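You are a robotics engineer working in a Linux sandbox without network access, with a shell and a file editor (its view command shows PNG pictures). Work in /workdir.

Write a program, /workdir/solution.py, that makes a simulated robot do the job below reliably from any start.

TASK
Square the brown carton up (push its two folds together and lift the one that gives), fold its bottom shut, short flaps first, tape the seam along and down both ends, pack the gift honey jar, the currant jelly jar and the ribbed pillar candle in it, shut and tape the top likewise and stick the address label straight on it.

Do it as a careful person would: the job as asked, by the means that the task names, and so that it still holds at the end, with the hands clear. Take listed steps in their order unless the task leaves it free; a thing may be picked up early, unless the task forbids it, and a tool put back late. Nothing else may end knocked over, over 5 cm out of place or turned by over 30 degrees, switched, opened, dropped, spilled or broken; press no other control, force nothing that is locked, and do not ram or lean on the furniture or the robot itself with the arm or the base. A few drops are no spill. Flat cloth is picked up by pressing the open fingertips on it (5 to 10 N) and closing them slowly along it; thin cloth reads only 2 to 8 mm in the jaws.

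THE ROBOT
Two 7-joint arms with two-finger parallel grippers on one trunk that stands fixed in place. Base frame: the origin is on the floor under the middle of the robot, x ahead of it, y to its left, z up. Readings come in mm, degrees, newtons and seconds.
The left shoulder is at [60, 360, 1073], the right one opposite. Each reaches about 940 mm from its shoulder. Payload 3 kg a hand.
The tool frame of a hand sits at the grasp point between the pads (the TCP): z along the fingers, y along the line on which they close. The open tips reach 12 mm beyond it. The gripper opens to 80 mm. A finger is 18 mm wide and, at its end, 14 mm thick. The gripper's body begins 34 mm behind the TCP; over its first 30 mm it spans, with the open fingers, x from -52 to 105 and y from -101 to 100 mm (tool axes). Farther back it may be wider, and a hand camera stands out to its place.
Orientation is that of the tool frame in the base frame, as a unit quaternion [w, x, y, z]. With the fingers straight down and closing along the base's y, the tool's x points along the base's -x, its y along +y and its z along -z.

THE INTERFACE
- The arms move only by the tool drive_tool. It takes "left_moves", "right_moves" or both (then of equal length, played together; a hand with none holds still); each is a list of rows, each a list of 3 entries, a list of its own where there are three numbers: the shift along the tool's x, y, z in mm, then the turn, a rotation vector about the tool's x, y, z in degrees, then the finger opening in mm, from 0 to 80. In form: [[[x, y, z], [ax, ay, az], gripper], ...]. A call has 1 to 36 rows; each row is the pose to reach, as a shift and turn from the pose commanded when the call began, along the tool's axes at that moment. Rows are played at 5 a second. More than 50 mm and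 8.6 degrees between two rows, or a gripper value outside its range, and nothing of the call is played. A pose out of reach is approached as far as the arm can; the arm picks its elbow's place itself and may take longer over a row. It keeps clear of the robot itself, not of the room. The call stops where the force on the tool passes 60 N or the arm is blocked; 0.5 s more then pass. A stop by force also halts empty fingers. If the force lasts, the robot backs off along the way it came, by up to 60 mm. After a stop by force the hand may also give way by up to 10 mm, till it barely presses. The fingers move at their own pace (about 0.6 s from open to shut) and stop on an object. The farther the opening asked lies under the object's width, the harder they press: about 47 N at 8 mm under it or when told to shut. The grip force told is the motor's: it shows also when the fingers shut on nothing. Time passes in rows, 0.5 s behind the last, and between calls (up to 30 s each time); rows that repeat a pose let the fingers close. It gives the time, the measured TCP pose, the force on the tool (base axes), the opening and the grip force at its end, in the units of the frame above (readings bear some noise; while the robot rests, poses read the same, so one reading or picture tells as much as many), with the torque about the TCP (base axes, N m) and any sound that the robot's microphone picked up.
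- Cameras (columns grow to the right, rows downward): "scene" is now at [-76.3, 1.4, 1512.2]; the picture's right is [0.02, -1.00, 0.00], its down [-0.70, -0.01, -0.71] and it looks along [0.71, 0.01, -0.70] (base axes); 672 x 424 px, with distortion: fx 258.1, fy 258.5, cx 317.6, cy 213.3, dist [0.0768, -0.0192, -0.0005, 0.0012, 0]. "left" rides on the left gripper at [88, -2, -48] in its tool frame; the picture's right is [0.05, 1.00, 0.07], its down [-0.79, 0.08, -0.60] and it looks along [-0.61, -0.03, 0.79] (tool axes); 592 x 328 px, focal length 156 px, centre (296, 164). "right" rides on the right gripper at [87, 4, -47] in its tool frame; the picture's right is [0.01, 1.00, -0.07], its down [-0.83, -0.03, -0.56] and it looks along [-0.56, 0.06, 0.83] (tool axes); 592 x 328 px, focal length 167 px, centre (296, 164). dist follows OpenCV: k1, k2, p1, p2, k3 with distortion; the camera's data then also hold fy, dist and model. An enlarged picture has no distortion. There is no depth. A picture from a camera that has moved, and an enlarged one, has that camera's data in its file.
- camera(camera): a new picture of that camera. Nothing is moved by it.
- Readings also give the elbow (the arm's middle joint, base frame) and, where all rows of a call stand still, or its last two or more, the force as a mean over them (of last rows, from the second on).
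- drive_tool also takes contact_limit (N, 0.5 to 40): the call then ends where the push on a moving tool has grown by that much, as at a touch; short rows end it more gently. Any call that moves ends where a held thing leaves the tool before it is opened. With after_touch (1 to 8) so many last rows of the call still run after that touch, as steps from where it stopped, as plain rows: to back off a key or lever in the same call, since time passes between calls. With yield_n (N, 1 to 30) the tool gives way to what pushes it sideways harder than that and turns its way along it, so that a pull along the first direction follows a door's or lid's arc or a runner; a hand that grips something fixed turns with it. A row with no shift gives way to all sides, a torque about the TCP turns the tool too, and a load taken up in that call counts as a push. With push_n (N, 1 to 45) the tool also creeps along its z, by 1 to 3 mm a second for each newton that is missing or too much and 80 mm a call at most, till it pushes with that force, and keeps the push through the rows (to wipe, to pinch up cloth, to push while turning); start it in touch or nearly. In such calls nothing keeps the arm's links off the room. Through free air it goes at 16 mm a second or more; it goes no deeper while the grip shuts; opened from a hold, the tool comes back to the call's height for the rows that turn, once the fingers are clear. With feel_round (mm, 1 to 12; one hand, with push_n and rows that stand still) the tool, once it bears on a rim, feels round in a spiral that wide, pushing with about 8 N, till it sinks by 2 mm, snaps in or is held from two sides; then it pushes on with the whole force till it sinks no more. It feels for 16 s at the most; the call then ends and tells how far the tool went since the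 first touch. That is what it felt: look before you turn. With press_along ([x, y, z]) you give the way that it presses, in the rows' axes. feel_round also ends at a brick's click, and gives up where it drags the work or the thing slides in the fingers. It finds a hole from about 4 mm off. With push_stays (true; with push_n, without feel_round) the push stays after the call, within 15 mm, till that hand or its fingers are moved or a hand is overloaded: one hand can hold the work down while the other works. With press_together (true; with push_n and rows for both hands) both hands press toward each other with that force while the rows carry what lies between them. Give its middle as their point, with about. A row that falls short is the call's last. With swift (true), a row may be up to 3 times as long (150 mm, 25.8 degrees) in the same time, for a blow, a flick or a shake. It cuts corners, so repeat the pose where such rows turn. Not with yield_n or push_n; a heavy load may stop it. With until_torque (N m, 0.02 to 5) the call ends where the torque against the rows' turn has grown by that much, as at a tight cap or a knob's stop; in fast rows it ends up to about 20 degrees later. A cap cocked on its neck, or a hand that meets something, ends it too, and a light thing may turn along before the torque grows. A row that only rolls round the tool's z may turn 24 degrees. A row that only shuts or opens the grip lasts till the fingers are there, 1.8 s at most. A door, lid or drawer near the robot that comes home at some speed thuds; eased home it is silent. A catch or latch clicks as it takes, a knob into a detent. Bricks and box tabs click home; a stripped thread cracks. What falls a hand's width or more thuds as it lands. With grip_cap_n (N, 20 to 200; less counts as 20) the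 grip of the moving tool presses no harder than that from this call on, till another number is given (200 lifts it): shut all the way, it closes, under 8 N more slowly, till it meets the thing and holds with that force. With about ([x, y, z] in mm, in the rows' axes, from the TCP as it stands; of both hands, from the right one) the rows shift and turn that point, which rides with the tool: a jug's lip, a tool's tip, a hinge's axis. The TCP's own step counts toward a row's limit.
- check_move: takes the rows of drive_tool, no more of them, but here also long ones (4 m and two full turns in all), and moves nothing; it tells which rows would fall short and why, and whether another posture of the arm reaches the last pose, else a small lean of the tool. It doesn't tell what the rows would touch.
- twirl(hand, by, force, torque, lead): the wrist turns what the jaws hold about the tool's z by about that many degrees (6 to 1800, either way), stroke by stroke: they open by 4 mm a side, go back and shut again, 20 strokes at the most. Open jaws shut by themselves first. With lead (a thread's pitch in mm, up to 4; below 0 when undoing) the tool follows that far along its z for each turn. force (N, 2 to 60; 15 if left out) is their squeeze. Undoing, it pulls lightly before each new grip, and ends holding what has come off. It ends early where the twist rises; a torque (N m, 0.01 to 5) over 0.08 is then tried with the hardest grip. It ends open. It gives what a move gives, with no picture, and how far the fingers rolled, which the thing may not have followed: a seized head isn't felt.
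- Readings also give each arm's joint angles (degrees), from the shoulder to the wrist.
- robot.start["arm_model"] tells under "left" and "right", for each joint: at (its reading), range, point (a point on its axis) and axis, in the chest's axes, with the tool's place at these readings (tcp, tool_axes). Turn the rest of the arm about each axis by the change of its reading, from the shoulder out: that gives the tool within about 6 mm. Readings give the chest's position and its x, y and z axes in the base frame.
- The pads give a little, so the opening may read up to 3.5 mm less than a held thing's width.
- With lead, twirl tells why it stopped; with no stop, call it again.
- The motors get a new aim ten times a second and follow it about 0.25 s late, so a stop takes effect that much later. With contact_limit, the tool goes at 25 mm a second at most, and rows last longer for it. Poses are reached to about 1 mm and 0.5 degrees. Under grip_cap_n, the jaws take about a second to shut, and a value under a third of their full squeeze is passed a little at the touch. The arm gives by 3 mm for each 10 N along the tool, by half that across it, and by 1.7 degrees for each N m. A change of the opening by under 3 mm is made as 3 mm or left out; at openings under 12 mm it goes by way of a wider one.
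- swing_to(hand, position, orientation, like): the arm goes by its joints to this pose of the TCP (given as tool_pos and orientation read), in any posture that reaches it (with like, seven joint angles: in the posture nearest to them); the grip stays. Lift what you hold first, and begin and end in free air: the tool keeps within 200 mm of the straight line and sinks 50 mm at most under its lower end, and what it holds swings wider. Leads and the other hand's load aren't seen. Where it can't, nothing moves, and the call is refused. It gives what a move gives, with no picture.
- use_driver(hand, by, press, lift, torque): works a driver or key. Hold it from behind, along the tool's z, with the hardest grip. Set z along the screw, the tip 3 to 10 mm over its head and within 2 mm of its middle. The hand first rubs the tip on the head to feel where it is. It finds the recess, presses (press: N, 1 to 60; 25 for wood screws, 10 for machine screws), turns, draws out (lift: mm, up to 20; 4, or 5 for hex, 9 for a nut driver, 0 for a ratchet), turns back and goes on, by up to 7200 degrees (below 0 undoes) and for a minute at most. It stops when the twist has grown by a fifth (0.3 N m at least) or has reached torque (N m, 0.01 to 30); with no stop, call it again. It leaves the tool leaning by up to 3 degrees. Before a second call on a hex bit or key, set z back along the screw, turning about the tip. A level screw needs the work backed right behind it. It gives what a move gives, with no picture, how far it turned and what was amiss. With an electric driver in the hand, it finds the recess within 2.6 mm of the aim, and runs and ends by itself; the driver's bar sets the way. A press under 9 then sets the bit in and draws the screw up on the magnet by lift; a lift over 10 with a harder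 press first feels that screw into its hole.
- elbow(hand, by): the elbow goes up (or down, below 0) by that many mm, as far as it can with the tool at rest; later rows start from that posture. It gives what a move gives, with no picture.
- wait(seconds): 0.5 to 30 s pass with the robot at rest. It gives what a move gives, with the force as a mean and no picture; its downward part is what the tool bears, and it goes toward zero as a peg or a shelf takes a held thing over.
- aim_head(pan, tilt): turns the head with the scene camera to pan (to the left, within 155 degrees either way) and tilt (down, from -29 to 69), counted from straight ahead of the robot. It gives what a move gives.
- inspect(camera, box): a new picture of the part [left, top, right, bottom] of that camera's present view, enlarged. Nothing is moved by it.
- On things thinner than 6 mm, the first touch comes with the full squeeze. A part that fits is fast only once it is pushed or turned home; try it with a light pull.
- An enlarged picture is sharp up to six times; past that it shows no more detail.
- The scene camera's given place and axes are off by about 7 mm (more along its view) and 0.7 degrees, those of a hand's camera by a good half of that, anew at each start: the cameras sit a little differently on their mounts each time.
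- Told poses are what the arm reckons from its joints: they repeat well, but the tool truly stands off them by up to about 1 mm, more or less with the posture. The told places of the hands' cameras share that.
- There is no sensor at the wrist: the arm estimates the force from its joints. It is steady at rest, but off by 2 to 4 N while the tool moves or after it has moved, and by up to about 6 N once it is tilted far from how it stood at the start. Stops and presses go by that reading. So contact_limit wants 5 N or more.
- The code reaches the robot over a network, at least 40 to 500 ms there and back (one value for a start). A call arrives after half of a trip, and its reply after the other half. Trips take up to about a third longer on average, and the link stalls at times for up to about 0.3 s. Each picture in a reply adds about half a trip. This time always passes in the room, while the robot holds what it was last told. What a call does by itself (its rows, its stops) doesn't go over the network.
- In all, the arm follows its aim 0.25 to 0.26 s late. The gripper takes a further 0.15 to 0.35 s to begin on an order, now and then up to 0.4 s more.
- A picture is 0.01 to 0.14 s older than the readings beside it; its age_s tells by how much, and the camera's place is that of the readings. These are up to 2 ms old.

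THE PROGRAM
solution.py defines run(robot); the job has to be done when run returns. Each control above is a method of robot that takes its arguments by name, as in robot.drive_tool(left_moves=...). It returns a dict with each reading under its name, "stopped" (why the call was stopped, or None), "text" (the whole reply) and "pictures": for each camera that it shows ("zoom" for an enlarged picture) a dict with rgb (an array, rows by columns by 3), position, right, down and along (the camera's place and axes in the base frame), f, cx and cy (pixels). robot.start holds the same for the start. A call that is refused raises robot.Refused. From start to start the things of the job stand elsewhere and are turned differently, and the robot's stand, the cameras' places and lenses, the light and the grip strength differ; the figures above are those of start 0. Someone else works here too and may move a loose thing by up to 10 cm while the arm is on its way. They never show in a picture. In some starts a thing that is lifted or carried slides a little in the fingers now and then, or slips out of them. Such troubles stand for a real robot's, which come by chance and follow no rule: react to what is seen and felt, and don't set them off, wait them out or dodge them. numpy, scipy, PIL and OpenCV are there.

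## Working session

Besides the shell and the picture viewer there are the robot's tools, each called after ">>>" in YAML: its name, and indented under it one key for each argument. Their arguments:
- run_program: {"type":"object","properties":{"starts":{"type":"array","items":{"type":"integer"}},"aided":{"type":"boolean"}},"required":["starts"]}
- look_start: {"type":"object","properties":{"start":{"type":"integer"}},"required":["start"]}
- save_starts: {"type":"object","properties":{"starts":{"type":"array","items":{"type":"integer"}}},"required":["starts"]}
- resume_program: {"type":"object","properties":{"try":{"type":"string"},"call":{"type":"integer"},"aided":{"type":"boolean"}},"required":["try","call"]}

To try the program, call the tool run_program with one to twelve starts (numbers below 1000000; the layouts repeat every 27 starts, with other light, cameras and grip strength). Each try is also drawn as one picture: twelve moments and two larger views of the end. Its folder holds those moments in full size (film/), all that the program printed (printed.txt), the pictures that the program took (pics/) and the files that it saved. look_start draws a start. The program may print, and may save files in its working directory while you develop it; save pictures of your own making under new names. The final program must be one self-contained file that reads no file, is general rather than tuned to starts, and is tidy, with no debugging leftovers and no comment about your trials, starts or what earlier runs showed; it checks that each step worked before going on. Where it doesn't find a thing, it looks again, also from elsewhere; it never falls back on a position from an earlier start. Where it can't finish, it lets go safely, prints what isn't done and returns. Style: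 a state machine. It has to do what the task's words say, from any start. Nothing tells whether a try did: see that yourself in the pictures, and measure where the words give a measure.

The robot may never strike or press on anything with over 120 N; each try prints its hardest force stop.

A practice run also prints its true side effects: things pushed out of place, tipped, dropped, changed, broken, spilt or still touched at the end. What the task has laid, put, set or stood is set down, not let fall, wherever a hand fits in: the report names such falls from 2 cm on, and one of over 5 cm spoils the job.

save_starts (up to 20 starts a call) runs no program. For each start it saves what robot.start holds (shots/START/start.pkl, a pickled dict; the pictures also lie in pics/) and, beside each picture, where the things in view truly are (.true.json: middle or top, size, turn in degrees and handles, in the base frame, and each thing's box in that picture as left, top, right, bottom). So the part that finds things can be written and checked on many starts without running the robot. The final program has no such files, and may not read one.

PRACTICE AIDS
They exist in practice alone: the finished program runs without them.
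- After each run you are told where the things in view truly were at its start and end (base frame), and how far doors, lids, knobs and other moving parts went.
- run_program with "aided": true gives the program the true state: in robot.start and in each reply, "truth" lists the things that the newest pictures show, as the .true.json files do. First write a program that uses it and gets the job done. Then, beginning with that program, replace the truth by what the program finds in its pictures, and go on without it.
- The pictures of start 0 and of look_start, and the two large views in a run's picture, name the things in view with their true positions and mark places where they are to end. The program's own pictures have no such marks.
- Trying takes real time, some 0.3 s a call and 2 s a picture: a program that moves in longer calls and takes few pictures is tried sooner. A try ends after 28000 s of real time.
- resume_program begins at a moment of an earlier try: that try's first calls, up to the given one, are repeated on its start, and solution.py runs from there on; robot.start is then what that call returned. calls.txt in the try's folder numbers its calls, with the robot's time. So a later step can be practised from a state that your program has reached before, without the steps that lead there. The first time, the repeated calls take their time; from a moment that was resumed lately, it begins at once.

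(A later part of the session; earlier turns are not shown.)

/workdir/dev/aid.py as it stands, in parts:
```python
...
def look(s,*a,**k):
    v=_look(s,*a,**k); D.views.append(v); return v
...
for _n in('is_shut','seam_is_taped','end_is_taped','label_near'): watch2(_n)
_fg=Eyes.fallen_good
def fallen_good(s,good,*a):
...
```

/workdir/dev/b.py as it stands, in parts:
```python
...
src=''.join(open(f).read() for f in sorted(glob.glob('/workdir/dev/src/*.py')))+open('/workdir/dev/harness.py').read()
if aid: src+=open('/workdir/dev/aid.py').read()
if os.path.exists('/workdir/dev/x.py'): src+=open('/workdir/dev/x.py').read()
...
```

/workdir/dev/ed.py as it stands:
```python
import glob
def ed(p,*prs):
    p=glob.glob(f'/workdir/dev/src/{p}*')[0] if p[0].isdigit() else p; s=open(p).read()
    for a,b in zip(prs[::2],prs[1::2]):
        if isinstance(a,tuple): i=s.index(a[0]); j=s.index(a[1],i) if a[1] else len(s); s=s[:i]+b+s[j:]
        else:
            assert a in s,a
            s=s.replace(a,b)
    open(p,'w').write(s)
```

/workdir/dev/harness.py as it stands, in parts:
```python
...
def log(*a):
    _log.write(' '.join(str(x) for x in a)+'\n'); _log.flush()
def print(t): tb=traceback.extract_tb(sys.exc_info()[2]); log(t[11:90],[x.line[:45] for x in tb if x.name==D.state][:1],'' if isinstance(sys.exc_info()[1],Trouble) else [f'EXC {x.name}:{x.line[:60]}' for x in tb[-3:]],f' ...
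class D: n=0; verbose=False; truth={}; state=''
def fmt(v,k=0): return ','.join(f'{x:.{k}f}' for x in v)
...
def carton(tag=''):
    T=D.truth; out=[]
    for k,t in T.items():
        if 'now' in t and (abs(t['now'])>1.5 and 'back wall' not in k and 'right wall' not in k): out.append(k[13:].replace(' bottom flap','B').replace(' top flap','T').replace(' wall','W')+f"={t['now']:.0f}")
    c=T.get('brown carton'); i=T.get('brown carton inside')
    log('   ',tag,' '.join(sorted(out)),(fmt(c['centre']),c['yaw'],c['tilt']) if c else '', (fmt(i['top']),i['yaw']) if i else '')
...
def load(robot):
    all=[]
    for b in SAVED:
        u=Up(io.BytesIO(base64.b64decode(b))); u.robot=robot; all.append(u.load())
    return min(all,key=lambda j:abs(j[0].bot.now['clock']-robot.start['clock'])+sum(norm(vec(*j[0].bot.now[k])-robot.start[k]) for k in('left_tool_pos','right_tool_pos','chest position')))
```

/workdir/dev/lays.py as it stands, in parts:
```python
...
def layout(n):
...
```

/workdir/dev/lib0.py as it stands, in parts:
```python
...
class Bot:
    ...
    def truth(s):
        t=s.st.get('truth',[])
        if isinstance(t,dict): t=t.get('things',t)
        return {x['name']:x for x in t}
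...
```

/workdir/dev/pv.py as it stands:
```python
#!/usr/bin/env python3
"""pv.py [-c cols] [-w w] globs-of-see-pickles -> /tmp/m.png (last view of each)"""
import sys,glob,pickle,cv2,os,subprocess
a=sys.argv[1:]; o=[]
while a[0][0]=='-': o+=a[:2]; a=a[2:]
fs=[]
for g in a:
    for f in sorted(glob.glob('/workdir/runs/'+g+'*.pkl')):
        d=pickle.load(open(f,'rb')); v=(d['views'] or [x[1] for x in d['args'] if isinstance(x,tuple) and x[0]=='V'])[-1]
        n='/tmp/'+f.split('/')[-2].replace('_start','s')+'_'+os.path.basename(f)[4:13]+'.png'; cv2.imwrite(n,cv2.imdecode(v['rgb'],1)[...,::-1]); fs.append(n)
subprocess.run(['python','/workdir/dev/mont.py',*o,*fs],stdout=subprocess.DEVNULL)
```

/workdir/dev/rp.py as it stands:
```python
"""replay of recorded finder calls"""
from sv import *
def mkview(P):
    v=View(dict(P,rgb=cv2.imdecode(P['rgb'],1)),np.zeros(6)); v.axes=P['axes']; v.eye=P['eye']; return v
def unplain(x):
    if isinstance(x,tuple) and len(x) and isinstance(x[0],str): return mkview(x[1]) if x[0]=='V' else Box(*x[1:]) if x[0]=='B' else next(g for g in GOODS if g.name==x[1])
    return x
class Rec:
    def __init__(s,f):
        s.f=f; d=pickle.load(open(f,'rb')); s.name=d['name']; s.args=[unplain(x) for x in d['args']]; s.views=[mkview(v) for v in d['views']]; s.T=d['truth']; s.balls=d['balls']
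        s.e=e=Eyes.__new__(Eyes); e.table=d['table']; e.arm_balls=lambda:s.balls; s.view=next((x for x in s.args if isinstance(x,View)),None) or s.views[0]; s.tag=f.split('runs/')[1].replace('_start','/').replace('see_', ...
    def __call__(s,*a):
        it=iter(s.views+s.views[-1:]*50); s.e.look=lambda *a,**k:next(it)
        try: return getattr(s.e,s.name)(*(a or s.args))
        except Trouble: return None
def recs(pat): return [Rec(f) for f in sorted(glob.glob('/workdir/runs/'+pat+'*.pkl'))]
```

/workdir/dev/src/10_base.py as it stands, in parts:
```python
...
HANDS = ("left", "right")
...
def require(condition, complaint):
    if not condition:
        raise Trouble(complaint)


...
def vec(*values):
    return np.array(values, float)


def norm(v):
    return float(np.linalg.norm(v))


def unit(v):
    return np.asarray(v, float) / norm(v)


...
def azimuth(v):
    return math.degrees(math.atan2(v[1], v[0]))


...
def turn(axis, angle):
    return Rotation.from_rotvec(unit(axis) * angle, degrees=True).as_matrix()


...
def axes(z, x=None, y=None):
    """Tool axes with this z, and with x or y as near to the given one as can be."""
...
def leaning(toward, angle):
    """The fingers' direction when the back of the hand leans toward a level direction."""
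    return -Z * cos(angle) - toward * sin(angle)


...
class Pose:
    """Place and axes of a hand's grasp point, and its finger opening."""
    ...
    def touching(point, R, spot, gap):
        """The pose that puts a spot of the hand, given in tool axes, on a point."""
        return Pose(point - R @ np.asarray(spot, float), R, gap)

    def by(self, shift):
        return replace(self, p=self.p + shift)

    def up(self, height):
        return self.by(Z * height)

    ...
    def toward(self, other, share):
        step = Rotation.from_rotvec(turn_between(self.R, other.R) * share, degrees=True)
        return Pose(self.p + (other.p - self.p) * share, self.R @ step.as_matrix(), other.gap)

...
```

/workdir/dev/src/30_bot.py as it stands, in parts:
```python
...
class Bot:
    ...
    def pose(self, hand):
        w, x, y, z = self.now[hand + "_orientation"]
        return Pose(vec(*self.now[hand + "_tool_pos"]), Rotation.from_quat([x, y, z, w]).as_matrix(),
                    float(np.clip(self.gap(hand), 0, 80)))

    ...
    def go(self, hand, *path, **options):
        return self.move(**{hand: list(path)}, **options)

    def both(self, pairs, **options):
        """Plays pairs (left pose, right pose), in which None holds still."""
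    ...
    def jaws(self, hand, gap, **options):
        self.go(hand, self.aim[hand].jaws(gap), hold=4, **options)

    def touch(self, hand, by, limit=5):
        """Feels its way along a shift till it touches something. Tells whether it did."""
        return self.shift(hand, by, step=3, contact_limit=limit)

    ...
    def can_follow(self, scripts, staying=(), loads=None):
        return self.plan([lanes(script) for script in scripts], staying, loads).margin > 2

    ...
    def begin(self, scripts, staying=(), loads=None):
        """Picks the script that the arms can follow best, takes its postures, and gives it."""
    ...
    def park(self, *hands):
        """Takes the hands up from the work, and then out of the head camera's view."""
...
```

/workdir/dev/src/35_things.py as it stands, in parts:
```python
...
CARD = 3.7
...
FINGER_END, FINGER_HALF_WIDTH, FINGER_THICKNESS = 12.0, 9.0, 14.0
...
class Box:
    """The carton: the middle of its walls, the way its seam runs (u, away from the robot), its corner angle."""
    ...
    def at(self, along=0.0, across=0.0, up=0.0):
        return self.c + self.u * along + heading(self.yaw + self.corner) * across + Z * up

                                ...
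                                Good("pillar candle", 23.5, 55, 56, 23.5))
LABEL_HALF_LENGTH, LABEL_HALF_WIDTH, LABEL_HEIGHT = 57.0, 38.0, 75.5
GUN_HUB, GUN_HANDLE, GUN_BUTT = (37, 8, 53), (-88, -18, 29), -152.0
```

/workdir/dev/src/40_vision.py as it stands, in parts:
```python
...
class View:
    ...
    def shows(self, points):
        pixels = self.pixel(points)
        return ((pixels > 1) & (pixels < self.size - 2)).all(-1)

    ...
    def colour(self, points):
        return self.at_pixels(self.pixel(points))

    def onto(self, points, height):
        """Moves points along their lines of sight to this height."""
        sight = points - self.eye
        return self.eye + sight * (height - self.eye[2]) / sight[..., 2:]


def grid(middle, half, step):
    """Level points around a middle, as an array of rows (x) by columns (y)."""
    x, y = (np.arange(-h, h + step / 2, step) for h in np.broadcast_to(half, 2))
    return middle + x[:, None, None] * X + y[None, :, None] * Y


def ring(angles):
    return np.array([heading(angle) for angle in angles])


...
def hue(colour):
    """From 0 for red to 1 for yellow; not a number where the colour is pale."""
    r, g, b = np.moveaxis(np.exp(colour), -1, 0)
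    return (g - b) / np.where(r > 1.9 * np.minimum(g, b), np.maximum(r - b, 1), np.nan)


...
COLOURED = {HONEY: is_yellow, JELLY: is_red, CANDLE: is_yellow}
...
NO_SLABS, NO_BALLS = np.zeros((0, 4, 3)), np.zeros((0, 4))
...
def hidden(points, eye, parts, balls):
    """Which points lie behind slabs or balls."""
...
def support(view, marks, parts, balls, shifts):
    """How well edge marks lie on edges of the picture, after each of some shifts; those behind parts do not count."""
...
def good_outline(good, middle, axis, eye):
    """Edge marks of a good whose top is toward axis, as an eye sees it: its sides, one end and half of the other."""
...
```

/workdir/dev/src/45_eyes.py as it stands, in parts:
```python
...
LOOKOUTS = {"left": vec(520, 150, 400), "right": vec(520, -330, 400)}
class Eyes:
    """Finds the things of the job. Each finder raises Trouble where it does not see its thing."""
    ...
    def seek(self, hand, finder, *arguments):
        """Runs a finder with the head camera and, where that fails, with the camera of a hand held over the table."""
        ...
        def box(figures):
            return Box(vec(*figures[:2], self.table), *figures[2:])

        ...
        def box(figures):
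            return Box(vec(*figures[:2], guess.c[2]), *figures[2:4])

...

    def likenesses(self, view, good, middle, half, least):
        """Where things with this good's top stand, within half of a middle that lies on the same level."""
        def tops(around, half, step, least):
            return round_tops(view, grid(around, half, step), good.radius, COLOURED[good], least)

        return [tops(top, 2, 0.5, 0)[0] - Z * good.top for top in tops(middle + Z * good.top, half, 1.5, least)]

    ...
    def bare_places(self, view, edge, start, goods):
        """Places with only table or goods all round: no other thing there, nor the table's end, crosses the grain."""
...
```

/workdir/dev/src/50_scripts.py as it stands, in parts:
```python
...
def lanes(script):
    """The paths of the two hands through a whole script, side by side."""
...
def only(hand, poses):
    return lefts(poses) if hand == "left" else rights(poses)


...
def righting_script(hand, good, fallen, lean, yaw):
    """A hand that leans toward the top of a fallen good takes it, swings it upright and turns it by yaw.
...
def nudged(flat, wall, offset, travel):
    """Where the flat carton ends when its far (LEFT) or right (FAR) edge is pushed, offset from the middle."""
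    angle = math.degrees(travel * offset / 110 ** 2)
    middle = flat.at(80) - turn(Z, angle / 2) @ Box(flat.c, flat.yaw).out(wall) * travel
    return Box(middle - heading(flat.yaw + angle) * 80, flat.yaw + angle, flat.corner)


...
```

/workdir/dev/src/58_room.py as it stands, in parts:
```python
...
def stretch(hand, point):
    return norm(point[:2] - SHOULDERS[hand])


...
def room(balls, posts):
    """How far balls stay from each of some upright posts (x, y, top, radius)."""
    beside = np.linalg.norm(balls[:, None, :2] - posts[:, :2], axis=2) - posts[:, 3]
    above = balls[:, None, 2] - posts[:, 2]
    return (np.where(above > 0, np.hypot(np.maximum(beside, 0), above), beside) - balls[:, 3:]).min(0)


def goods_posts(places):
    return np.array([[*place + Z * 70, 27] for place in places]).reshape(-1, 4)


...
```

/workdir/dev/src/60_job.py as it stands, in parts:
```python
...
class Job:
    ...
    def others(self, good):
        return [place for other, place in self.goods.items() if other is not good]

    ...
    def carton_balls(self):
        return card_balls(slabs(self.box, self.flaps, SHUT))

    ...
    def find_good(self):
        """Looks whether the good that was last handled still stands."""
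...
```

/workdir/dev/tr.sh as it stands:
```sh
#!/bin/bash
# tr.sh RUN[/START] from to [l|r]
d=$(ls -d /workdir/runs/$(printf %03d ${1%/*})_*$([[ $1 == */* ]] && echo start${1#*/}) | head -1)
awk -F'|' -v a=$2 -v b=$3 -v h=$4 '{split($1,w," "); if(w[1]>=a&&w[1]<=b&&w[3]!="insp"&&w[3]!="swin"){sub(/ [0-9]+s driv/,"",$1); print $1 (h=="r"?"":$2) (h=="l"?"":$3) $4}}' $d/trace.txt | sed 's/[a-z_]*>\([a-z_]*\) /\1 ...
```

```bash
cd /workdir/dev; cat > e1.py <<'E'
from ed import ed
ed('45',('    def dropped_good(self','    def bare_places('),'''    def dropped_good(self, good, place, others):
        """A good that may stand or lie near a place: its middle, and the way to its top (the yellower end)."""
        def tried(axis):
            middle = place + Z * (good.top / 2 if axis[2] else good.body)
            shifts = view.onto(spots, middle[2]) - middle
            marks = good_outline(good, middle, axis, view.eye - shifts.mean(0))
            score = support(view, marks, NO_SLABS, NO_BALLS, shifts)
            return score.max(), middle + shifts[score.argmax()], axis

        view, spots = self.look(place, 190), grid(place + Z * 32, 180, 1.5).reshape(-1, 3)
        balls = np.array([[*other + Z * 35, 38] for other in others]).reshape(-1, 4)
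        spots = spots[~hidden(spots, view.eye, NO_SLABS, balls)]
        spots = spots[COLOURED[good](view.colour(spots[:, None] + ring(range(0, 360, 30)) * 20)).mean(1) > 0.15]
        require(len(spots), f"the {good.name} is not to be seen")
        score, middle, axis = max(map(tried, [Z, *ring(range(0, 360, 5))]), key=lambda found: found[0])
        require(score > 0.63, f"the {good.name} is not to be seen, standing or lying")
        ends = view.colour(grid(middle, 12, 4).reshape(-1, 3) + np.outer((-0.4, 0.4), axis * good.top)[:, None])
        bottom, top = np.median(np.where(COLOURED[good](ends), hue(ends), -1), 1)
        return middle, -axis if bottom > top and not axis[2] else axis

''')
ed('50',('def righting_script(','def nudged('),'''def righting_script(hand, good, fallen, lean, yaw):
    """A hand that leans toward the top of a fallen good takes it, swings it upright and turns it by yaw.

    Of fallen, c is the middle and u points to the top.
    """
    R = axes(leaning(fallen.u, lean), x=fallen.u * np.sign(45 - lean))
    grasp = Pose.touching(fallen.at(8), R, (0, 0, 5), 0)
    end = Pose.touching(fallen.at(up=good.top / 2 + 8 - good.body), turn(Z, yaw) @ turn(fallen.v, -90) @ R, 5 * Z, 0)
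    before, after = (pose.by(-pose.R[:, 2] * 60).jaws(80) for pose in (grasp, end))
    return {"approach": only(hand, [before.up(70), before]),
            "reach": only(hand, [grasp.jaws(80)]),
            "carry": only(hand, [grasp.up(15), grasp.up(35), end.up(25), end.up(14)]),
            "leave": only(hand, [end.jaws(80), after, after.up(80)])}


def cradle_script(hand, good, fallen, goal, side):
    """Half open fingertips bear on the back of a fallen good and draw it over the table to goal."""
    start, end = (Pose(box.at(up=good.body + FINGER_END - 5), axes(-Z, x=box.u * side), 28) for box in (fallen, goal))
    return {"approach": only(hand, [start.up(130), start.up(45)]),
            "draw": only(hand, [start, start.toward(end, 0.5), end]),
            "leave": only(hand, [end.up(10), end.up(130)])}


''')
ed('60','''"stand_good": "find_good",
''','''"stand_good": "find_good", "draw_good": "find_good",
''',
'''    def has_room(self, good, script):''','''    def neighbours(self, good):
        return np.vstack([self.layout.fixtures, goods_posts(self.others(good))])

    def has_room(self, good, script):''',
'room(balls, np.vstack([self.layout.fixtures, goods_posts(self.others(good))])).min() > 4','room(balls, self.neighbours(good)).min() > 4',
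('    def move_aside(self','        goal = min(places'),'''    def free_places(self, good):
        """Places of bare table within easy reach, where a good is clear of the work on the carton."""
        edge, balls = self.layout.edge, self.carton_balls() + vec(0, 0, -40, 25) if self.bottom_shut else self.needed
        view = self.eyes.look(vec(edge.c[0] + 150, 230, self.eyes.table), (180, 330))
        places = [p for p in self.eyes.bare_places(view, edge, vec(edge.c[0], -80, 0), self.goods.values())
                  if stretch("left", p) < 740 and all(norm(p - other) > 85 for other in self.others(good))]
        places = [p for p, spare in zip(places, room(balls, goods_posts(places))) if spare > 22]
        require(places, f"there is no room for the {good.name}")
        return places

    def move_aside(self, good):
        place, places = self.goods[good], self.free_places(good)
''',
'self.goods[good])), self.needed)','self.goods[good])))',
'self.move_aside(waiting[-1], self.carton_balls() + vec(0, 0, -40, 25))','self.move_aside(waiting[-1])',
('    def find_good(self):','        hand, = lanes(script)\n        bot.both(script["approach"], step=25)'),'''    def find_good(self):
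        """Looks whether the good that was last handled still stands."""
        eyes, good, going_on = self.eyes, self.handled, "pack" if self.bottom_shut else "survey"
        if not good:
            return going_on
        self.goods[good] = last = vec(*self.let_go_at[:2], eyes.table)
        hand = min(HANDS, key=lambda hand: norm(LOOKOUTS[hand][:2] - last[:2]))
        if good not in self.unpacked:
            with suppress(Trouble):
                self.goods[good] = eyes.seek(hand, eyes.good_near, good, last + Z * 2 * CARD, 45, self.others(good))
                self.handled = None
                return going_on
        middle, top = eyes.seek(hand, eyes.dropped_good, good, last, self.others(good))
        self.goods[good], self.fallen = vec(*middle[:2], eyes.table), Box(middle, azimuth(top))
        if good in self.unpacked and not top[2]:
            return "stand_good" if self.bot.can_follow(self.ways_to_stand(good, self.fallen)) else "draw_good"
        self.handled = None
        return going_on

    def ways_to_stand(self, good, fallen, yaws=(0, 60, -60, 120, -120)):
        scripts = [righting_script(hand, good, fallen, lean, yaw) for yaw, lean, hand in product(yaws, (52, 32), HANDS)]
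        return [script for script in scripts if self.has_room(good, script)]

    def draw_good(self):
        """Draws a fallen good to where a hand has room to stand it up."""
        def way_is_clear(place):
            way = np.c_[np.linspace(fallen.c, place, 12), np.full(12, good.top / 2)]
            return (room(way, posts) >= np.minimum(5, room(way[:1], posts))).all()

        bot, good, fallen, posts = self.bot, self.handled, self.fallen, self.neighbours(self.handled)
        places = sorted((place + Z * good.body for place in self.free_places(good)), key=lambda p: norm(p - fallen.c))
        goals = (Box(place, fallen.yaw + spin) for place in filter(way_is_clear, places[::3])
                 for spin in (0, 50, -50, 100, -100) if norm(place - fallen.c) > 40)
        goal = next((goal for goal in islice(goals, 250) if bot.can_follow(self.ways_to_stand(good, goal, [0]))), None)
        require(goal, f"there is no room to stand the {good.name} up")
        script = bot.begin([cradle_script(hand, good, fallen, goal, side) for hand in HANDS for side in (1, -1)])
        hand, = lanes(script)
        bot.both(script["approach"], hold=2)
        require(bot.touch(hand, -Z * 60), f"the {good.name} is not felt")
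        bot.go(hand, *(pose.up(-3) for pose in lanes({"draw": script["draw"][1:]})[hand]), step=8, angle=5, hold=3)
        self.let_go_at = goal.c
        bot.both(script["leave"], step=15)
        bot.park()
        return "find_good"

    def stand_good(self):
        bot, good = self.bot, self.handled
        script = bot.begin(self.ways_to_stand(good, self.fallen))
''')
E
python e1.py; python - <<'E'
s=open('/workdir/dev/aid.py').read()
s=s[:s.index('_fg=Eyes')]+'''_fg=Eyes.dropped_good
def dropped_good(s,good,*a):
    r=None
    try: r=_fg(s,good,*a); return r
    finally: log('   dropped',r and (fmt(r[0]),'up' if r[1][2] else round(azimuth(r[1]))),[(fmt(x['centre']),x['tilt']) for k,x in D.truth.items() if good.name in k])
Eyes.dropped_good=dropped_good
'''
open('/workdir/dev/aid.py','w').write(s)
E
python lint.py 20; grep -n "def lanes" -A12 src/*.py | head -16
```

```text
[]
src/50_scripts.py:6:def lanes(script):
src/50_scripts.py-7-    """The paths of the two hands through a whole script, side by side."""
src/50_scripts.py-8-    pairs = [pair for part in script.values() for pair in part]
src/50_scripts.py-9-    paths = {}
src/50_scripts.py-10-    for hand, poses in zip(HANDS, zip(*pairs)):
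src/50_scripts.py-11-        last = next((pose for pose in poses if pose), None)
src/50_scripts.py-12-        if last:
src/50_scripts.py-13-            paths[hand] = [last := pose or last for pose in poses]
src/50_scripts.py-14-    return paths
src/50_scripts.py-15-
src/50_scripts.py-16-
src/50_scripts.py-17-def lefts(poses):
src/50_scripts.py-18-    return [(pose, None) for pose in poses]
```

```bash
cd /workdir/dev; cat > e1.py <<'E'
from ed import ed
ed('60','''        bot.go(hand, *(pose.up(-3) for pose in lanes({"draw": script["draw"][1:]})[hand]), step=8, angle=5, hold=3)
        self.let_go_at = goal.c
''','''        self.let_go_at, end = goal.c, script["draw"][-1][HANDS.index(hand)]
        bot.go(hand, end.up(bot.aim[hand].p[2] - end.p[2]), step=6, angle=4, hold=3, push_n=9)
''')
ed('50','''only(hand, [start, start.toward(end, 0.5), end]),
            "leave": only(hand, [end.up(10), end.up(130)])}''','''only(hand, [start, end]),
            "leave": only(hand, [end.up(130)])}''')
E
python e1.py; python b.py -r 94/93 354 -s fold_short
```

```text
resume 094_start93 call 354
ok
```

>>> resume_program:
  try: "094_start93"
  call: 354
  aided: true

```text
start 93: the program ran to its end; ended at 801 s after 17 calls; force stops 0; side effects: none; picture: runs/100_start93/film.png
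truly, at the start (base frame, mm): brown carton middle [629.0, -263.0, 749.0], turned -63.0 degrees; gift honey jar middle [785.0, 79.0, 782.0], turned -113.0 degrees; brown carton inside top [591.0, -282.0, 831.0], turned -63.0 degrees; currant jelly jar middle [586.0, -29.0, 782.0], turned 139.0 degrees; ribbed pillar candle middle [683.0, 97.0, 777.0], turned 156.0 degrees; address label middle [793.0, -45.0, 822.0], turned -93.0 degrees; brown carton back bottom flap middle [621.0, -446.0, 759.0], turned to 0.0 degrees (shut 90.0, open 0.0); brown carton front bottom flap middle [549.0, -302.0, 749.0], turned to 0.0 degrees (shut 90.0, open 0.0); brown carton left bottom flap middle [539.0, -274.0, 756.0], turned to 0.0 degrees (shut 90.0, open 0.0); brown carton back wall middle [700.0, -406.0, 759.0], turned to 178.0 degrees (shut 90.0, open 0.0); brown carton left wall middle [615.0, -236.0, 756.0], turned to 2.0 degrees (shut 90.0, open 0.0); brown carton back top flap middle [780.0, -366.0, 759.0], turned to 0.0 degrees (shut 90.0, open 0.0); brown carton front top flap middle [708.0, -223.0, 749.0], turned to 0.0 degrees (shut 90.0, open 0.0); brown carton left top flap middle [691.0, -198.0, 756.0], turned to 0.0 degrees (shut 90.0, open 0.0); red tape gun middle [788.0, -654.0, 776.0], turned -53.0 degrees
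truly, at the end (base frame, mm): brown carton middle [689.0, -104.0, 797.0], turned -28.0 degrees; gift honey jar middle [795.0, 52.0, 788.0], turned -124.0 degrees; brown carton inside top [651.0, -176.0, 755.0], turned -28.0 degrees; currant jelly jar middle [693.0, -206.0, 789.0], turned 138.0 degrees; ribbed pillar candle middle [671.0, -141.0, 781.0], turned -159.0 degrees; address label middle [793.0, -45.0, 822.0], turned -93.0 degrees
truly, parts that move: brown carton back bottom flap turns from 90 (shut) to 0 (open) degrees: 0 at the start, -5.7 to 90.3 on the way, 90 at the end; brown carton front bottom flap turns from 90 (shut) to 0 (open) degrees: 0 at the start, -134.5 to 90.3 on the way, 90 at the end; brown carton left bottom flap turns from 90 (shut) to 0 (open) degrees: 0 at the start, -0.4 to 115.4 on the way, 89.7 at the end; brown carton back wall turns from 90 (shut) to 0 (open) degrees: 178 at the start, 45 to 178 on the way, 92.4 at the end; brown carton left wall turns from 90 (shut) to 0 (open) degrees: 2 at the start, 2 to 135 on the way, 87.6 at the end; brown carton back top flap turns from 90 (shut) to 0 (open) degrees: 0 at the start, -135 to 12.4 on the way, -70.9 at the end; brown carton front top flap turns from 90 (shut) to 0 (open) degrees: 0 at the start, -100.1 to 1.7 on the way, -51.2 at the end; brown carton left top flap turns from 90 (shut) to 0 (open) degrees: 0 at the start, -41.7 to 23 on the way, -18.5 at the end
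```

```bash
cd /workdir/runs; cut -c1-150 100*/log.txt | tr '\n' ' '; cd ../dev; python b.py
```

```text
=find_good@354    dropped ('816,53,772', -25) [('795,52,788', 38)]    plan -1/0 margin -inf =draw_good@355    plan -1/0 margin -inf    plan -1/0 margin -inf    plan -1/0 margin -inf    plan -1/0 margin -inf    plan -1/0 margin -inf    plan 1/2 margin -124    plan 2/4 margin -39    plan -1/0 margin -inf    plan 0/4 margin -17 draw_good: the arms cannot reach the work ['script = bot.begin([cradle_script(hand, good,']  @356 =find_good@359    dropped ('816,53,772', -25) [('795,52,788', 38)]    plan -1/0 margin -inf =draw_good@360    plan -1/0 margin -inf    plan -1/0 margin -inf    plan -1/0 margin -inf    plan -1/0 margin -inf    plan -1/0 margin -inf    plan -1/0 margin -inf    plan -1/0 margin -inf    plan -1/0 margin -inf    plan -1/0 margin -inf    plan -1/0 margin -inf    plan -1/0 margin -inf    plan -1/0 margin -inf    plan -1/0 margin -inf    plan -1/0 margin -inf    plan -1/0 margin -inf    plan 3/4 margin -157    plan 2/4 margin -68    plan -1/0 margin -inf    plan 0/4 margin -17 draw_good: the arms cannot reach the work ['script = bot.begin([cradle_script(hand, good,']  @361 =find_good@364    dropped ('816,53,772', -25) [('795,52,788', 38)]    plan -1/0 margin -inf =draw_good@365    plan -1/0 margin -inf    plan -1/0 margin -inf    plan -1/0 margin -inf    plan -1/0 margin -inf    plan -1/0 margin -inf    plan 1/2 margin -145    plan 0/4 margin -133    plan -1/0 margin -inf    plan -1/0 margin -inf    plan 0/2 margin -43    plan 1/2 margin -158    plan 2/4 margin -50    plan -1/0 margin -inf    plan 0/4 margin -17 draw_good: the arms cannot reach the work ['script = bot.begin([cradle_script(hand, good,']  @366 == end @369 t=800     end  ('689,-104,797', -28.0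, 90) ('651,-176,755', -28.0) ok
```

>>> run_program:
  starts: [85,93,98]
  aided: true

```text
start 85: the program ran to its end; ended at 269 s after 127 calls; force stops 0; side effects: parcel candle on the floor; parcel candle was dropped, not set down; picture: runs/101_start85/film.png
truly, at the start (base frame, mm): brown carton middle [705.0, -210.0, 742.0], turned -73.0 degrees; gift honey jar middle [625.0, 153.0, 775.0], turned -2.0 degrees; brown carton inside top [665.0, -223.0, 823.0], turned -73.0 degrees; currant jelly jar middle [647.0, 36.0, 775.0], turned -65.0 degrees; ribbed pillar candle middle [747.0, 155.0, 770.0], turned -5.0 degrees; address label middle [799.0, 15.0, 815.0], turned -82.0 degrees; label feeder middle [825.0, 19.0, 777.0], turned -82.0 degrees; parcel string ball middle [755.0, 330.0, 770.0], turned -30.0 degrees; brown carton front bottom flap middle [620.0, -237.0, 742.0], turned to 0.0 degrees (shut 90.0, open 0.0); brown carton left bottom flap middle [615.0, -207.0, 748.0], turned to 0.0 degrees (shut 90.0, open 0.0); brown carton back bottom flap middle [668.0, -389.0, 751.0], turned to 0.0 degrees (shut 90.0, open 0.0); brown carton left wall middle [696.0, -181.0, 748.0], turned to 2.0 degrees (shut 90.0, open 0.0); brown carton back wall middle [753.0, -363.0, 751.0], turned to 178.0 degrees (shut 90.0, open 0.0); brown carton left top flap middle [777.0, -156.0, 748.0], turned to 0.0 degrees (shut 90.0, open 0.0)
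truly, at the end (base frame, mm): brown carton middle [706.0, -210.0, 742.0], turned -73.0 degrees; gift honey jar middle [577.0, 134.0, 775.0], turned 10.0 degrees; brown carton inside top [666.0, -223.0, 823.0], turned -73.0 degrees; currant jelly jar middle [595.0, 32.0, 775.0], turned -112.0 degrees; ribbed pillar candle middle [439.0, 279.0, 24.0], turned -92.0 degrees; address label middle [799.0, 15.0, 815.0], turned -82.0 degrees
truly, parts that move: brown carton front bottom flap turns from 90 (shut) to 0 (open) degrees: 0 at the start, 0 to 0 on the way, 0 at the end; brown carton left bottom flap turns from 90 (shut) to 0 (open) degrees: 0 at the start, 0 to 0 on the way, 0 at the end; brown carton back bottom flap turns from 90 (shut) to 0 (open) degrees: 0 at the start, 0 to 0 on the way, 0 at the end; brown carton left wall turns from 90 (shut) to 0 (open) degrees: 2 at the start, 2 to 2 on the way, 2 at the end; brown carton back wall turns from 90 (shut) to 0 (open) degrees: 178 at the start, 178 to 178 on the way, 178 at the end; brown carton left top flap turns from 90 (shut) to 0 (open) degrees: 0 at the start, 0 to 0 on the way, 0 at the end; brown carton front top flap turns from 90 (shut) to 0 (open) degrees: 0 at the start, 0 to 0 on the way, 0 at the end; brown carton right bottom flap turns from 90 (shut) to 0 (open) degrees: -0 at the start, -0 to -0 on the way, -0 at the end

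start 93: the program ran to its end; ended at 301 s after 143 calls; force stops 0; side effects: none; picture: runs/101_start93/film.png
truly, at the start (base frame, mm): brown carton middle [629.0, -263.0, 749.0], turned -63.0 degrees; gift honey jar middle [785.0, 79.0, 782.0], turned -113.0 degrees; brown carton inside top [591.0, -282.0, 831.0], turned -63.0 degrees; currant jelly jar middle [586.0, -29.0, 782.0], turned 139.0 degrees; ribbed pillar candle middle [683.0, 97.0, 777.0], turned 156.0 degrees; address label middle [793.0, -45.0, 822.0], turned -93.0 degrees; brown carton back bottom flap middle [621.0, -446.0, 759.0], turned to 0.0 degrees (shut 90.0, open 0.0); brown carton front bottom flap middle [549.0, -302.0, 749.0], turned to 0.0 degrees (shut 90.0, open 0.0); brown carton left bottom flap middle [539.0, -274.0, 756.0], turned to 0.0 degrees (shut 90.0, open 0.0); brown carton back wall middle [700.0, -406.0, 759.0], turned to 178.0 degrees (shut 90.0, open 0.0); brown carton left wall middle [615.0, -236.0, 756.0], turned to 2.0 degrees (shut 90.0, open 0.0); brown carton back top flap middle [780.0, -366.0, 759.0], turned to 0.0 degrees (shut 90.0, open 0.0); brown carton front top flap middle [708.0, -223.0, 749.0], turned to 0.0 degrees (shut 90.0, open 0.0); brown carton left top flap middle [691.0, -198.0, 756.0], turned to 0.0 degrees (shut 90.0, open 0.0); red tape gun middle [788.0, -654.0, 776.0], turned -53.0 degrees
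truly, at the end (base frame, mm): brown carton middle [629.0, -263.0, 749.0], turned -63.0 degrees; gift honey jar middle [771.0, 184.0, 773.0], turned -8.0 degrees; brown carton inside top [591.0, -282.0, 831.0], turned -63.0 degrees; currant jelly jar middle [532.0, -3.0, 773.0], turned 49.0 degrees; ribbed pillar candle middle [645.0, 74.0, 777.0], turned 16.0 degrees; address label middle [793.0, -45.0, 822.0], turned -93.0 degrees
truly, parts that move: brown carton back bottom flap turns from 90 (shut) to 0 (open) degrees: 0 at the start, 0 to 0 on the way, 0 at the end; brown carton front bottom flap turns from 90 (shut) to 0 (open) degrees: 0 at the start, 0 to 0 on the way, 0 at the end; brown carton left bottom flap turns from 90 (shut) to 0 (open) degrees: 0 at the start, 0 to 0 on the way, 0 at the end; brown carton back wall turns from 90 (shut) to 0 (open) degrees: 178 at the start, 178 to 178 on the way, 178 at the end; brown carton left wall turns from 90 (shut) to 0 (open) degrees: 2 at the start, 2 to 2 on the way, 2 at the end; brown carton back top flap turns from 90 (shut) to 0 (open) degrees: 0 at the start, 0 to 0 on the way, 0 at the end; brown carton front top flap turns from 90 (shut) to 0 (open) degrees: 0 at the start, 0 to 0 on the way, 0 at the end; brown carton left top flap turns from 90 (shut) to 0 (open) degrees: 0 at the start, 0 to 0 on the way, 0 at the end

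start 98: the program ran to its end; ended at 252 s after 132 calls; force stops 1, the hardest at 78 N; side effects: parcel candle on the floor; parcel candle was dropped, not set down; picture: runs/101_start98/film.png
truly, at the start (base frame, mm): brown carton middle [726.0, -113.0, 740.0], turned -81.0 degrees; gift honey jar middle [709.0, 127.0, 773.0], turned -62.0 degrees; brown carton inside top [685.0, -119.0, 821.0], turned -81.0 degrees; currant jelly jar middle [751.0, 348.0, 773.0], turned -91.0 degrees; ribbed pillar candle middle [637.0, 105.0, 768.0], turned -123.0 degrees; address label middle [871.0, 158.0, 813.0], turned -89.0 degrees; brown carton left bottom flap middle [638.0, -96.0, 746.0], turned to 0.0 degrees (shut 90.0, open 0.0); brown carton front bottom flap middle [638.0, -126.0, 740.0], turned to 0.0 degrees (shut 90.0, open 0.0); brown carton back bottom flap middle [663.0, -284.0, 749.0], turned to 0.0 degrees (shut 90.0, open 0.0); brown carton left wall middle [722.0, -83.0, 746.0], turned to 2.0 degrees (shut 90.0, open 0.0); brown carton back wall middle [750.0, -271.0, 749.0], turned to 178.0 degrees (shut 90.0, open 0.0); parcel string ball middle [750.0, 455.0, 768.0], turned -117.0 degrees; brown carton left top flap middle [806.0, -70.0, 746.0], turned to 0.0 degrees (shut 90.0, open 0.0); brown carton front top flap middle [814.0, -99.0, 740.0], turned to 0.0 degrees (shut 90.0, open 0.0); brown carton back top flap middle [838.0, -257.0, 749.0], turned to 0.0 degrees (shut 90.0, open 0.0)
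truly, at the end (base frame, mm): 
truly, parts that move: brown carton left bottom flap turns from 90 (shut) to 0 (open) degrees: 0 at the start, 0 to 0 on the way, 0 at the end; brown carton front bottom flap turns from 90 (shut) to 0 (open) degrees: 0 at the start, 0 to 0 on the way, 0 at the end; brown carton back bottom flap turns from 90 (shut) to 0 (open) degrees: 0 at the start, 0 to 0 on the way, 0 at the end; brown carton left wall turns from 90 (shut) to 0 (open) degrees: 2 at the start, 2 to 2 on the way, 2 at the end; brown carton back wall turns from 90 (shut) to 0 (open) degrees: 178 at the start, 178 to 178 on the way, 178 at the end; brown carton left top flap turns from 90 (shut) to 0 (open) degrees: 0 at the start, 0 to 0 on the way, 0 at the end; brown carton front top flap turns from 90 (shut) to 0 (open) degrees: 0 at the start, 0 to 0 on the way, 0 at the end; brown carton back top flap turns from 90 (shut) to 0 (open) degrees: 0 at the start, 0 to 0 on the way, 0 at the end
```

```bash
cd /workdir/runs; for d in 101*; do echo $d; sed -n '/=topple/,$p' $d/log.txt | cut -c1-150 | tr '\n' ' ' | tr -s ' ' | sed 's/=topple/\n&/g'; echo; done
```

```text
101_start85

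=topple@34 =find_good@46 dropped ('577,133,765', -155) [('576,134,766', 90)] =stand_good@47 =find_good@57 dropped ('576,133,775', 'up') [('577,134,775', 0)] =survey@58 
=topple@58 =find_good@70 dropped ('594,33,765', -170) [('598,31,766', 97)] =stand_good@71 =find_good@81 dropped ('592,33,775', 'up') [('595,32,775', 0)] =survey@82 
=topple@82 =find_good@94 dropped ('694,149,763', 10) [('691,149,764', 90)] plan -1/0 margin -inf =draw_good@95 plan -1/0 margin -inf plan -1/0 margin -inf plan -1/0 margin -inf plan -1/0 margin -inf plan -1/0 margin -inf plan -1/0 margin -inf plan -1/0 margin -inf plan -1/0 margin -inf plan -1/0 margin -inf plan -1/0 margin -inf plan -1/0 margin -inf =find_good@104 dropped None [('403,450,1268', 90)] [106] seek:4 l 522,149,1142 F0,0,-2 g80 heard: thud dropped None [('439,279,24', 90)] find_good: the pillar candle is not to be seen, standing or lying ['middle, top = eyes.seek(hand, eyes.dropped_go'] @108 =find_good@111 dropped None [('439,279,24', 90)] dropped None [('439,279,24', 90)] find_good: the pillar candle is not to be seen, standing or lying ['middle, top = eyes.seek(hand, eyes.dropped_go'] @115 =find_good@118 dropped None [('439,279,24', 90)] dropped None [('439,279,24', 90)] find_good: the pillar candle is not to be seen, standing or lying ['middle, top = eyes.seek(hand, eyes.dropped_go'] @122 
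=topple@125 == end @125 t=269 end ('706,-210,742', -73.0, 0) ('666,-223,823', -73.0) 
101_start93

=topple@34 =find_good@46 dropped ('832,126,772', 85) [('830,125,773', 90)] plan 6/8 margin -1 =draw_good@47 plan -1/0 margin -inf plan 0/4 margin -97 plan -1/0 margin -inf plan -1/0 margin -inf plan -1/0 margin -inf plan -1/0 margin -inf plan -1/0 margin -inf plan -1/0 margin -inf plan -1/0 margin -inf plan -1/0 margin -inf plan -1/0 margin -inf plan -1/0 margin -inf plan 0/4 margin -10 draw_good: the arms cannot reach the work ['script = bot.begin([cradle_script(hand, good,'] @48 =find_good@51 dropped ('830,126,772', 85) [('830,125,773', 90)] plan 4/6 margin 1 =draw_good@52 plan -1/0 margin -inf plan -1/0 margin -inf plan -1/0 margin -inf plan -1/0 margin -inf plan -1/0 margin -inf plan -1/0 margin -inf plan -1/0 margin -inf plan -1/0 margin -inf plan -1/0 margin -inf plan -1/0 margin -inf plan 0/4 margin -4 draw_good: the arms cannot reach the work ['script = bot.begin([cradle_script(hand, good,'] @53 =find_good@56 dropped ('829,126,772', 80) [('830,125,773', 90)] plan 6/8 margin -16 =draw_good@57 =find_good@66 dropped ('771,185,772', 85) [('771,184,773', 90)] =stand_good@67 stand_good: a hand met something in its way ['bot.reach(script["reach"])'] @71 =find_good@76 dropped ('771,185,772', 85) [('771,184,773', 90)] =stand_good@77 stand_good: a hand met something in its way ['bot.reach(script["reach"])'] @80 =find_good@85 dropped ('771,185,772', 80) [('771,184,773', 90)] =stand_good@86 stand_good: a hand met something in its way ['bot.reach(script["reach"])'] @89 
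=topple@94 good hon [771.0, 184.0, 773.0]90 FAIL good hon [771.0, 184.0, 773.0]90 FAIL [105] topple:12 l 541,9,814 F2,0,-2 g30 STOP row 9 (left hand): the held thing left the tool; the commanded pose is now topple: stopped in row 9 (left hand): the held thing left the tool; the command ["x=bot.begin(sc); bot.both(x['approach']); bot"] @105 
=topple@111 good hon [771.0, 184.0, 773.0]90 FAIL good hon [771.0, 184.0, 773.0]90 FAIL good jel [532.0, -3.0, 773.0]90 FAIL good jel [532.0, -3.0, 773.0]90 FAIL =find_good@129 dropped ('645,74,771', 10) [('643,75,771', 90)] plan 0/4 margin 3 =stand_good@130 plan 0/4 margin 3 =find_good@140 dropped ('649,75,775', 'up') [('645,74,777', 180)] =survey@141 
=topple@141 == end @141 t=298 end ('629,-263,749', -63.0, 0) ('591,-282,831', -63.0) 
101_start98

=topple@35 =find_good@47 dropped ('649,162,762', 150) [('649,162,764', 90)] plan -1/0 margin -inf =draw_good@48 plan -1/0 margin -inf plan -1/0 margin -inf plan -1/0 margin -inf plan -1/0 margin -inf plan -1/0 margin -inf plan -1/0 margin -inf plan -1/0 margin -inf plan -1/0 margin -inf plan -1/0 margin -inf plan -1/0 margin -inf plan -1/0 margin -inf plan -1/0 margin -inf plan -1/0 margin -inf plan -1/0 margin -inf plan -1/0 margin -inf plan -1/0 margin -inf plan -1/0 margin -inf plan -1/0 margin -inf plan -1/0 margin -inf plan -1/0 margin -inf plan -1/0 margin -inf plan -1/0 margin -inf plan -1/0 margin -inf plan -1/0 margin -inf plan -1/0 margin -inf plan -1/0 margin -inf plan -1/0 margin -inf plan -1/0 margin -inf plan -1/0 margin -inf plan -1/0 margin -inf =find_good@57 dropped ('632,254,762', 145) [('634,256,764', 90)] =stand_good@58 =find_good@69 dropped ('630,250,772', 'up') [('631,252,773', 0)] =survey@70 
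=topple@70 =find_good@82 dropped ('797,377,762', -115) [('795,376,764', 90)] =stand_good@83 [91] stand_good:11 l 800,380,800 F0,1,0 g80 STOP row 3 (left hand): the force on the tool passed its limit at 78 N (the rea stand_good: stopped in row 3 (left hand): the force on the tool passed its limi ['bot.both(script["leave"], step=12)'] @91 =find_good@96 dropped ('793,379,772', 'up') [] =survey@97 
=topple@97 good ? good ? good ? [106] topple:12 l 581,137,797 F-1,-1,1 g80 heard: thud =find_good@109 dropped None [] dropped None [] find_good: the pillar candle is not to be seen, standing or lying ['middle, top = eyes.seek(hand, eyes.dropped_go'] @113 =find_good@116 dropped None [] dropped None [] find_good: the pillar candle is not to be seen, standing or lying ['middle, top = eyes.seek(hand, eyes.dropped_go'] @120 =find_good@123 dropped None [] dropped None [] find_good: the pillar candle is not to be seen, standing or lying ['middle, top = eyes.seek(hand, eyes.dropped_go'] @127 
=topple@130 == end @130 t=252 end 
```

```bash
cd /workdir/dev; ./tr.sh 101/85 97 103 l; ./tr.sh 101/98 85 93 l; ./tr.sh 101/93 69 72 l; python pv.py -c 3 -w 420 '101_start98/see_00[7-9]*jel' '101_start93/see_009*jel'; ls ../runs/101_start98/pics | tail -22 | tr '\n' ' '
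```

```text
97 draw_good>swing l* 400,450,1300 F0,1,-2 T-0.1,0.1,-0.2 g28.4/0 
99 draw_good approach l* 695,149,839 F0,1,0 T-0.1,0.1,0 g28.4/0 
100 touch l* 695,149,796 F0,-1,0 T0,0,-0.1 g28.4/0 TOUCH
101 draw_good l* 724,185,794 F-2,-6,10 T0.1,-0.2,0 g27.8/37 
102 draw_good leave l* 722,188,916 F0,0,-4 T-0.1,-0.1,-0.1 g27.8/37 
103 park l* 620,215,1062 F1,-1,-3 T0.1,0.1,0 g27.8/37 
85 stand_good approach l* 774,323,803 F-3,-2,0 T0,0,-0.2 g80/0 
86 reach reach l* 793,365,766 F0,-1,-2 T0,0.1,-0.1 g80/0 
87 jaws l* 793,365,766 F0,-1,-1 T0,0.2,-0.1 g51.6/27 
88 stand_good carry l* 797,380,803 F2,-2,5 T0.5,0.2,0.1 g51.6/27 
89 stand_good>touch l* 795,382,803 F-1,3,-2 T-0.1,0.1,0 g51.6/27 TOUCH
90 stand_good>jaws l* 795,380,805 F1,-2,4 T0.7,0.2,0.2 g69.6/0 
91 stand_good leave l* 800,380,800 F0,1,0 T-0.1,-0.2,0 g79.5/0 stops so far: 1, the hardest at 78 N stopped in row 3 (left hand): the force on the tool passed its limit at 78 N (the readings are from after the stop); the commanded pose is now the measured one STOP
92 187s wait goes_well l 800,381,800 F-1,0,0 T0.1,-0.1,0.2 g79.5/0 
93 back_off>rise l 800,381,800 F-1,1,0 T0.1,-0.1,0.2 g79.5/0 stops so far: 1, the hardest at 78 N
70 stand_good approach l* 778,244,818 F3,-1,11 T0.1,0.7,-0.2 g79.9/0 
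71 reach reach l* 779,232,815 F3,0,-2 T0,0.2,-0.1 g79.9/0 TOUCH
72 137s wait goes_well l 779,233,816 F3,1,-1 T0.1,0.2,-0.1 g79.9/0 
121_zoom.json 121_zoom.png 122_zoom.json 122_zoom.png 123_zoom.json 123_zoom.png 135_zoom.json 135_zoom.png 137_zoom.json 137_zoom.png 142_zoom.json 142_zoom.png 145_zoom.json 145_zoom.png 150_zoom.json 150_zoom.png 152_zoom.json 152_zoom.png 158_scene.json 158_scene.png 159_zoom.json 159_zoom.png 
```

View /tmp/m.png

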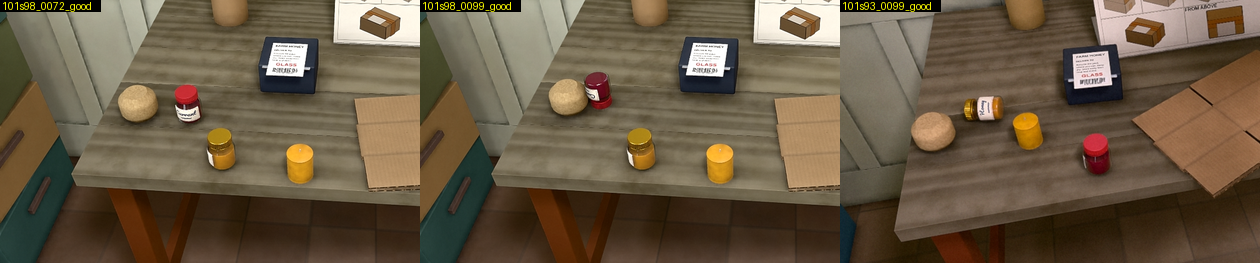

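```bash
cd /workdir/dev; cat > e1.py <<'E'
from ed import ed
ed('45','''    def likenesses(self''','''    def string_ball(self, middle):
        """The ball of string, by its round outline and pale brown colour."""
        view = self.look(middle + Z * 35, (230, 340), height=35)
        places, sight = grid(middle + Z * BALL_RADIUS, (230, 400), 2).reshape(-1, 3), unit(middle - view.eye)
        rim = ring(range(0, 360, 10)) @ axes(sight, x=Z).T
        colour = view.colour(places[:, None] + rim[::4] * 0.7 * BALL_RADIUS)
        brown = (np.abs(colour @ vec(1, 0, -1) - 0.5) < 0.33) & (colour[..., 0] > np.median(colour[..., 0]))
        places = places[(brown.mean(1) > 0.75) & view.shows(places)]
        require(len(places), "the ball of string is not to be seen")
        score = support(view, np.stack([rim * BALL_RADIUS, np.cross(sight, rim)]), NO_SLABS, NO_BALLS, places)
        self.all=score,places
        require(score.max() > 0.55, "the ball of string is not to be seen")
        return places[score.argmax()]

    def likenesses(self''')
ed('35','LABEL_HALF_LENGTH, LABEL','BALL_RADIUS = 31.0\nLABEL_HALF_LENGTH, LABEL')
E
python e1.py; python - <<'E'
import json,glob
for f in glob.glob('/workdir/shots/0/pics/*scene*.true.json')+glob.glob('/workdir/shots/0/*scene*.true.json'):
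    d=json.load(open(f)); d=d.get('things',d) if isinstance(d,dict) else d
    print([ (t['name'],t.get('size')) for t in d if 'carton' not in t['name']])
E
cat > t20.py <<'E'
from rp import *
import sv
for d in sorted(glob.glob('/workdir/runs/09[04]_*')):
    r=Rec(sorted(glob.glob(d+'/see_*_good_hon.pkl'))[0]); r.e.look=lambda *a,**k:r.view; r.e.all=None
    try: r.e.string_ball(r.args[1])
    except Trouble: pass
    t=r.T.get('parcel string ball')
    if r.e.all is None: print('none'); continue
    s,p=r.e.all; b=p[s.argmax()]; o=s[np.linalg.norm(p-b,axis=1)>40]
    print(r.tag[4:6],f'{s.max():.2f} {o.max() if len(o) else 0:.2f}',t and np.round(b-t['centre']),end=' | ')
E
python t20.py
```

```text
[('gift honey jar', [52.0, 52.0, 70.0]), ('currant jelly jar', [52.0, 52.0, 70.0]), ('ribbed pillar candle', [48.0, 48.0, 60.0]), ('address label', [76.0, 114.0, 0.0]), ('parcel string ball', [76.0, 76.0, 60.0])]
54 0.61 0.40 None | 55 0.63 0.34 None | 56 0.53 0.36 None | 58 0.58 0.37 None | 59 0.53 0.36 None | 60 0.56 0.38 None | 61 0.58 0.42 None | 63 0.54 0.35 None | 66 0.56 0.40 None | 67 0.60 0.37 None | 71 0.54 0.29 None | 73 0.52 0.36 None | 83 0.53 0.32 None | 84 0.57 0.37 None | 85 0.51 0.38 None | 89 0.56 0.37 None | 91 0.51 0.35 None | 92 0.50 0.32 None | 93 0.58 0.38 None | 95 0.57 0.41 None | 96 0.48 0.32 None | 97 0.60 0.34 None | 98 0.59 0.33 None | 99 0.59 0.33 None | 
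```

```bash
cd /workdir/dev; sed -i 's/grid(middle + Z \* BALL_RADIUS, (230, 400), 2)/grid(middle + Z * 30, (230, 400), 2)/' src/45_eyes.py; sed -i "s/t and np.round(b-t\['centre'\])/b[:2]/" t20.py; sed -i 's/^BALL_RADIUS = .*/BALL_RADIUS = 36.0/' src/35_things.py; python t20.py
```

```text
54 0.79 0.39 [822.  265.8] | 55 0.83 0.34 [764.  195.4] | 56 0.74 0.34 [738.  224.5] | 58 0.79 0.35 [756.  331.3] | 59 0.70 0.37 [794.  331.2] | 60 0.82 0.37 [876.  199.6] | 61 0.84 0.37 [784.  295.6] | 63 0.73 0.34 [786.  450.6] | 66 0.77 0.32 [730.  261.9] | 67 0.80 0.33 [846.  239.2] | 71 0.77 0.31 [752.  457.3] | 73 0.70 0.32 [812.  302.5] | 83 0.76 0.32 [736.  224.6] | 84 0.78 0.34 [788.  276.4] | 85 0.67 0.36 [756.  331.7] | 89 0.77 0.34 [876.  342.8] | 91 0.71 0.31 [784.  367.1] | 92 0.75 0.33 [716.  402.2] | 93 0.81 0.30 [730.  262.3] | 95 0.77 0.38 [824.  263.2] | 96 0.69 0.34 [806. 388.] | 97 0.85 0.34 [778.  262.9] | 98 0.86 0.35 [752.  455.9] | 99 0.81 0.34 [776.  403.1] | 
```

```bash
cd /workdir/dev; ls ../runs/101_start98/pics/*.png | sed 's/.*\///' | tr '\n' ' '; sed -n 100,106p ../runs/101_start98/calls.txt | cut -c1-80;  grep -n "insp" ../runs/101_start98/trace.txt | cut -c1-60 | tail -14
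```

```text
000_left.png 000_right.png 000_scene.png 004_zoom.png 005_zoom.png 008_zoom.png 009_zoom.png 011_zoom.png 012_zoom.png 013_zoom.png 014_zoom.png 019_zoom.png 031_zoom.png 032_zoom.png 034_zoom.png 035_zoom.png 036_zoom.png 037_zoom.png 038_zoom.png 039_zoom.png 040_zoom.png 041_zoom.png 042_zoom.png 043_zoom.png 044_zoom.png 058_zoom.png 059_zoom.png 071_zoom.png 087_zoom.png 088_zoom.png 090_zoom.png 091_zoom.png 103_zoom.png 120_zoom.png 121_zoom.png 122_zoom.png 123_zoom.png 135_zoom.png 137_zoom.png 142_zoom.png 145_zoom.png 150_zoom.png 152_zoom.png 158_scene.png 159_zoom.png 100 196.7 s inspect
101 200.5 s swing_to
102 202.1 s drive_tool
103 207.1 s drive_tool
104 209.2 s drive_tool
105 211.6 s drive_tool
106 213.6 s drive_tool
72:72 0s insp topple>find_goods>seek>good  | | 
73:73 0s insp topple>find_goods>seek>good  | | 
83:83 0s insp d>seek>dropped_good>dropped_good  | | 
97:97 0s insp d>seek>dropped_good>dropped_good  | | 
98:98 0s insp topple>find_goods>seek>good  | | 
99:99 0s insp topple>find_goods>seek>good  | | 
100:100 0s insp topple>find_goods>seek>good  | | 
110:110 0s insp d>seek>dropped_good>dropped_good  | | 
112:112 0s insp d>seek>dropped_good>dropped_good  | | 
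117:117 0s insp d>seek>dropped_good>dropped_good  | | 
119:119 0s insp d>seek>dropped_good>dropped_good  | | 
124:124 0s insp d>seek>dropped_good>dropped_good  | | 
126:126 0s insp d>seek>dropped_good>dropped_good  | | 
132:132 0s insp peek  | | 
```

```bash
cd /workdir/dev; python -c "
import cv2;a=cv2.imread('../runs/101_start98/pics/103_zoom.png');print(a.shape);h,w=a.shape[:2];cv2.imwrite('/tmp/m.png',a[h//6:h*3//5,w//4:w*3//4])"
```

```text
(422, 672, 3)
```

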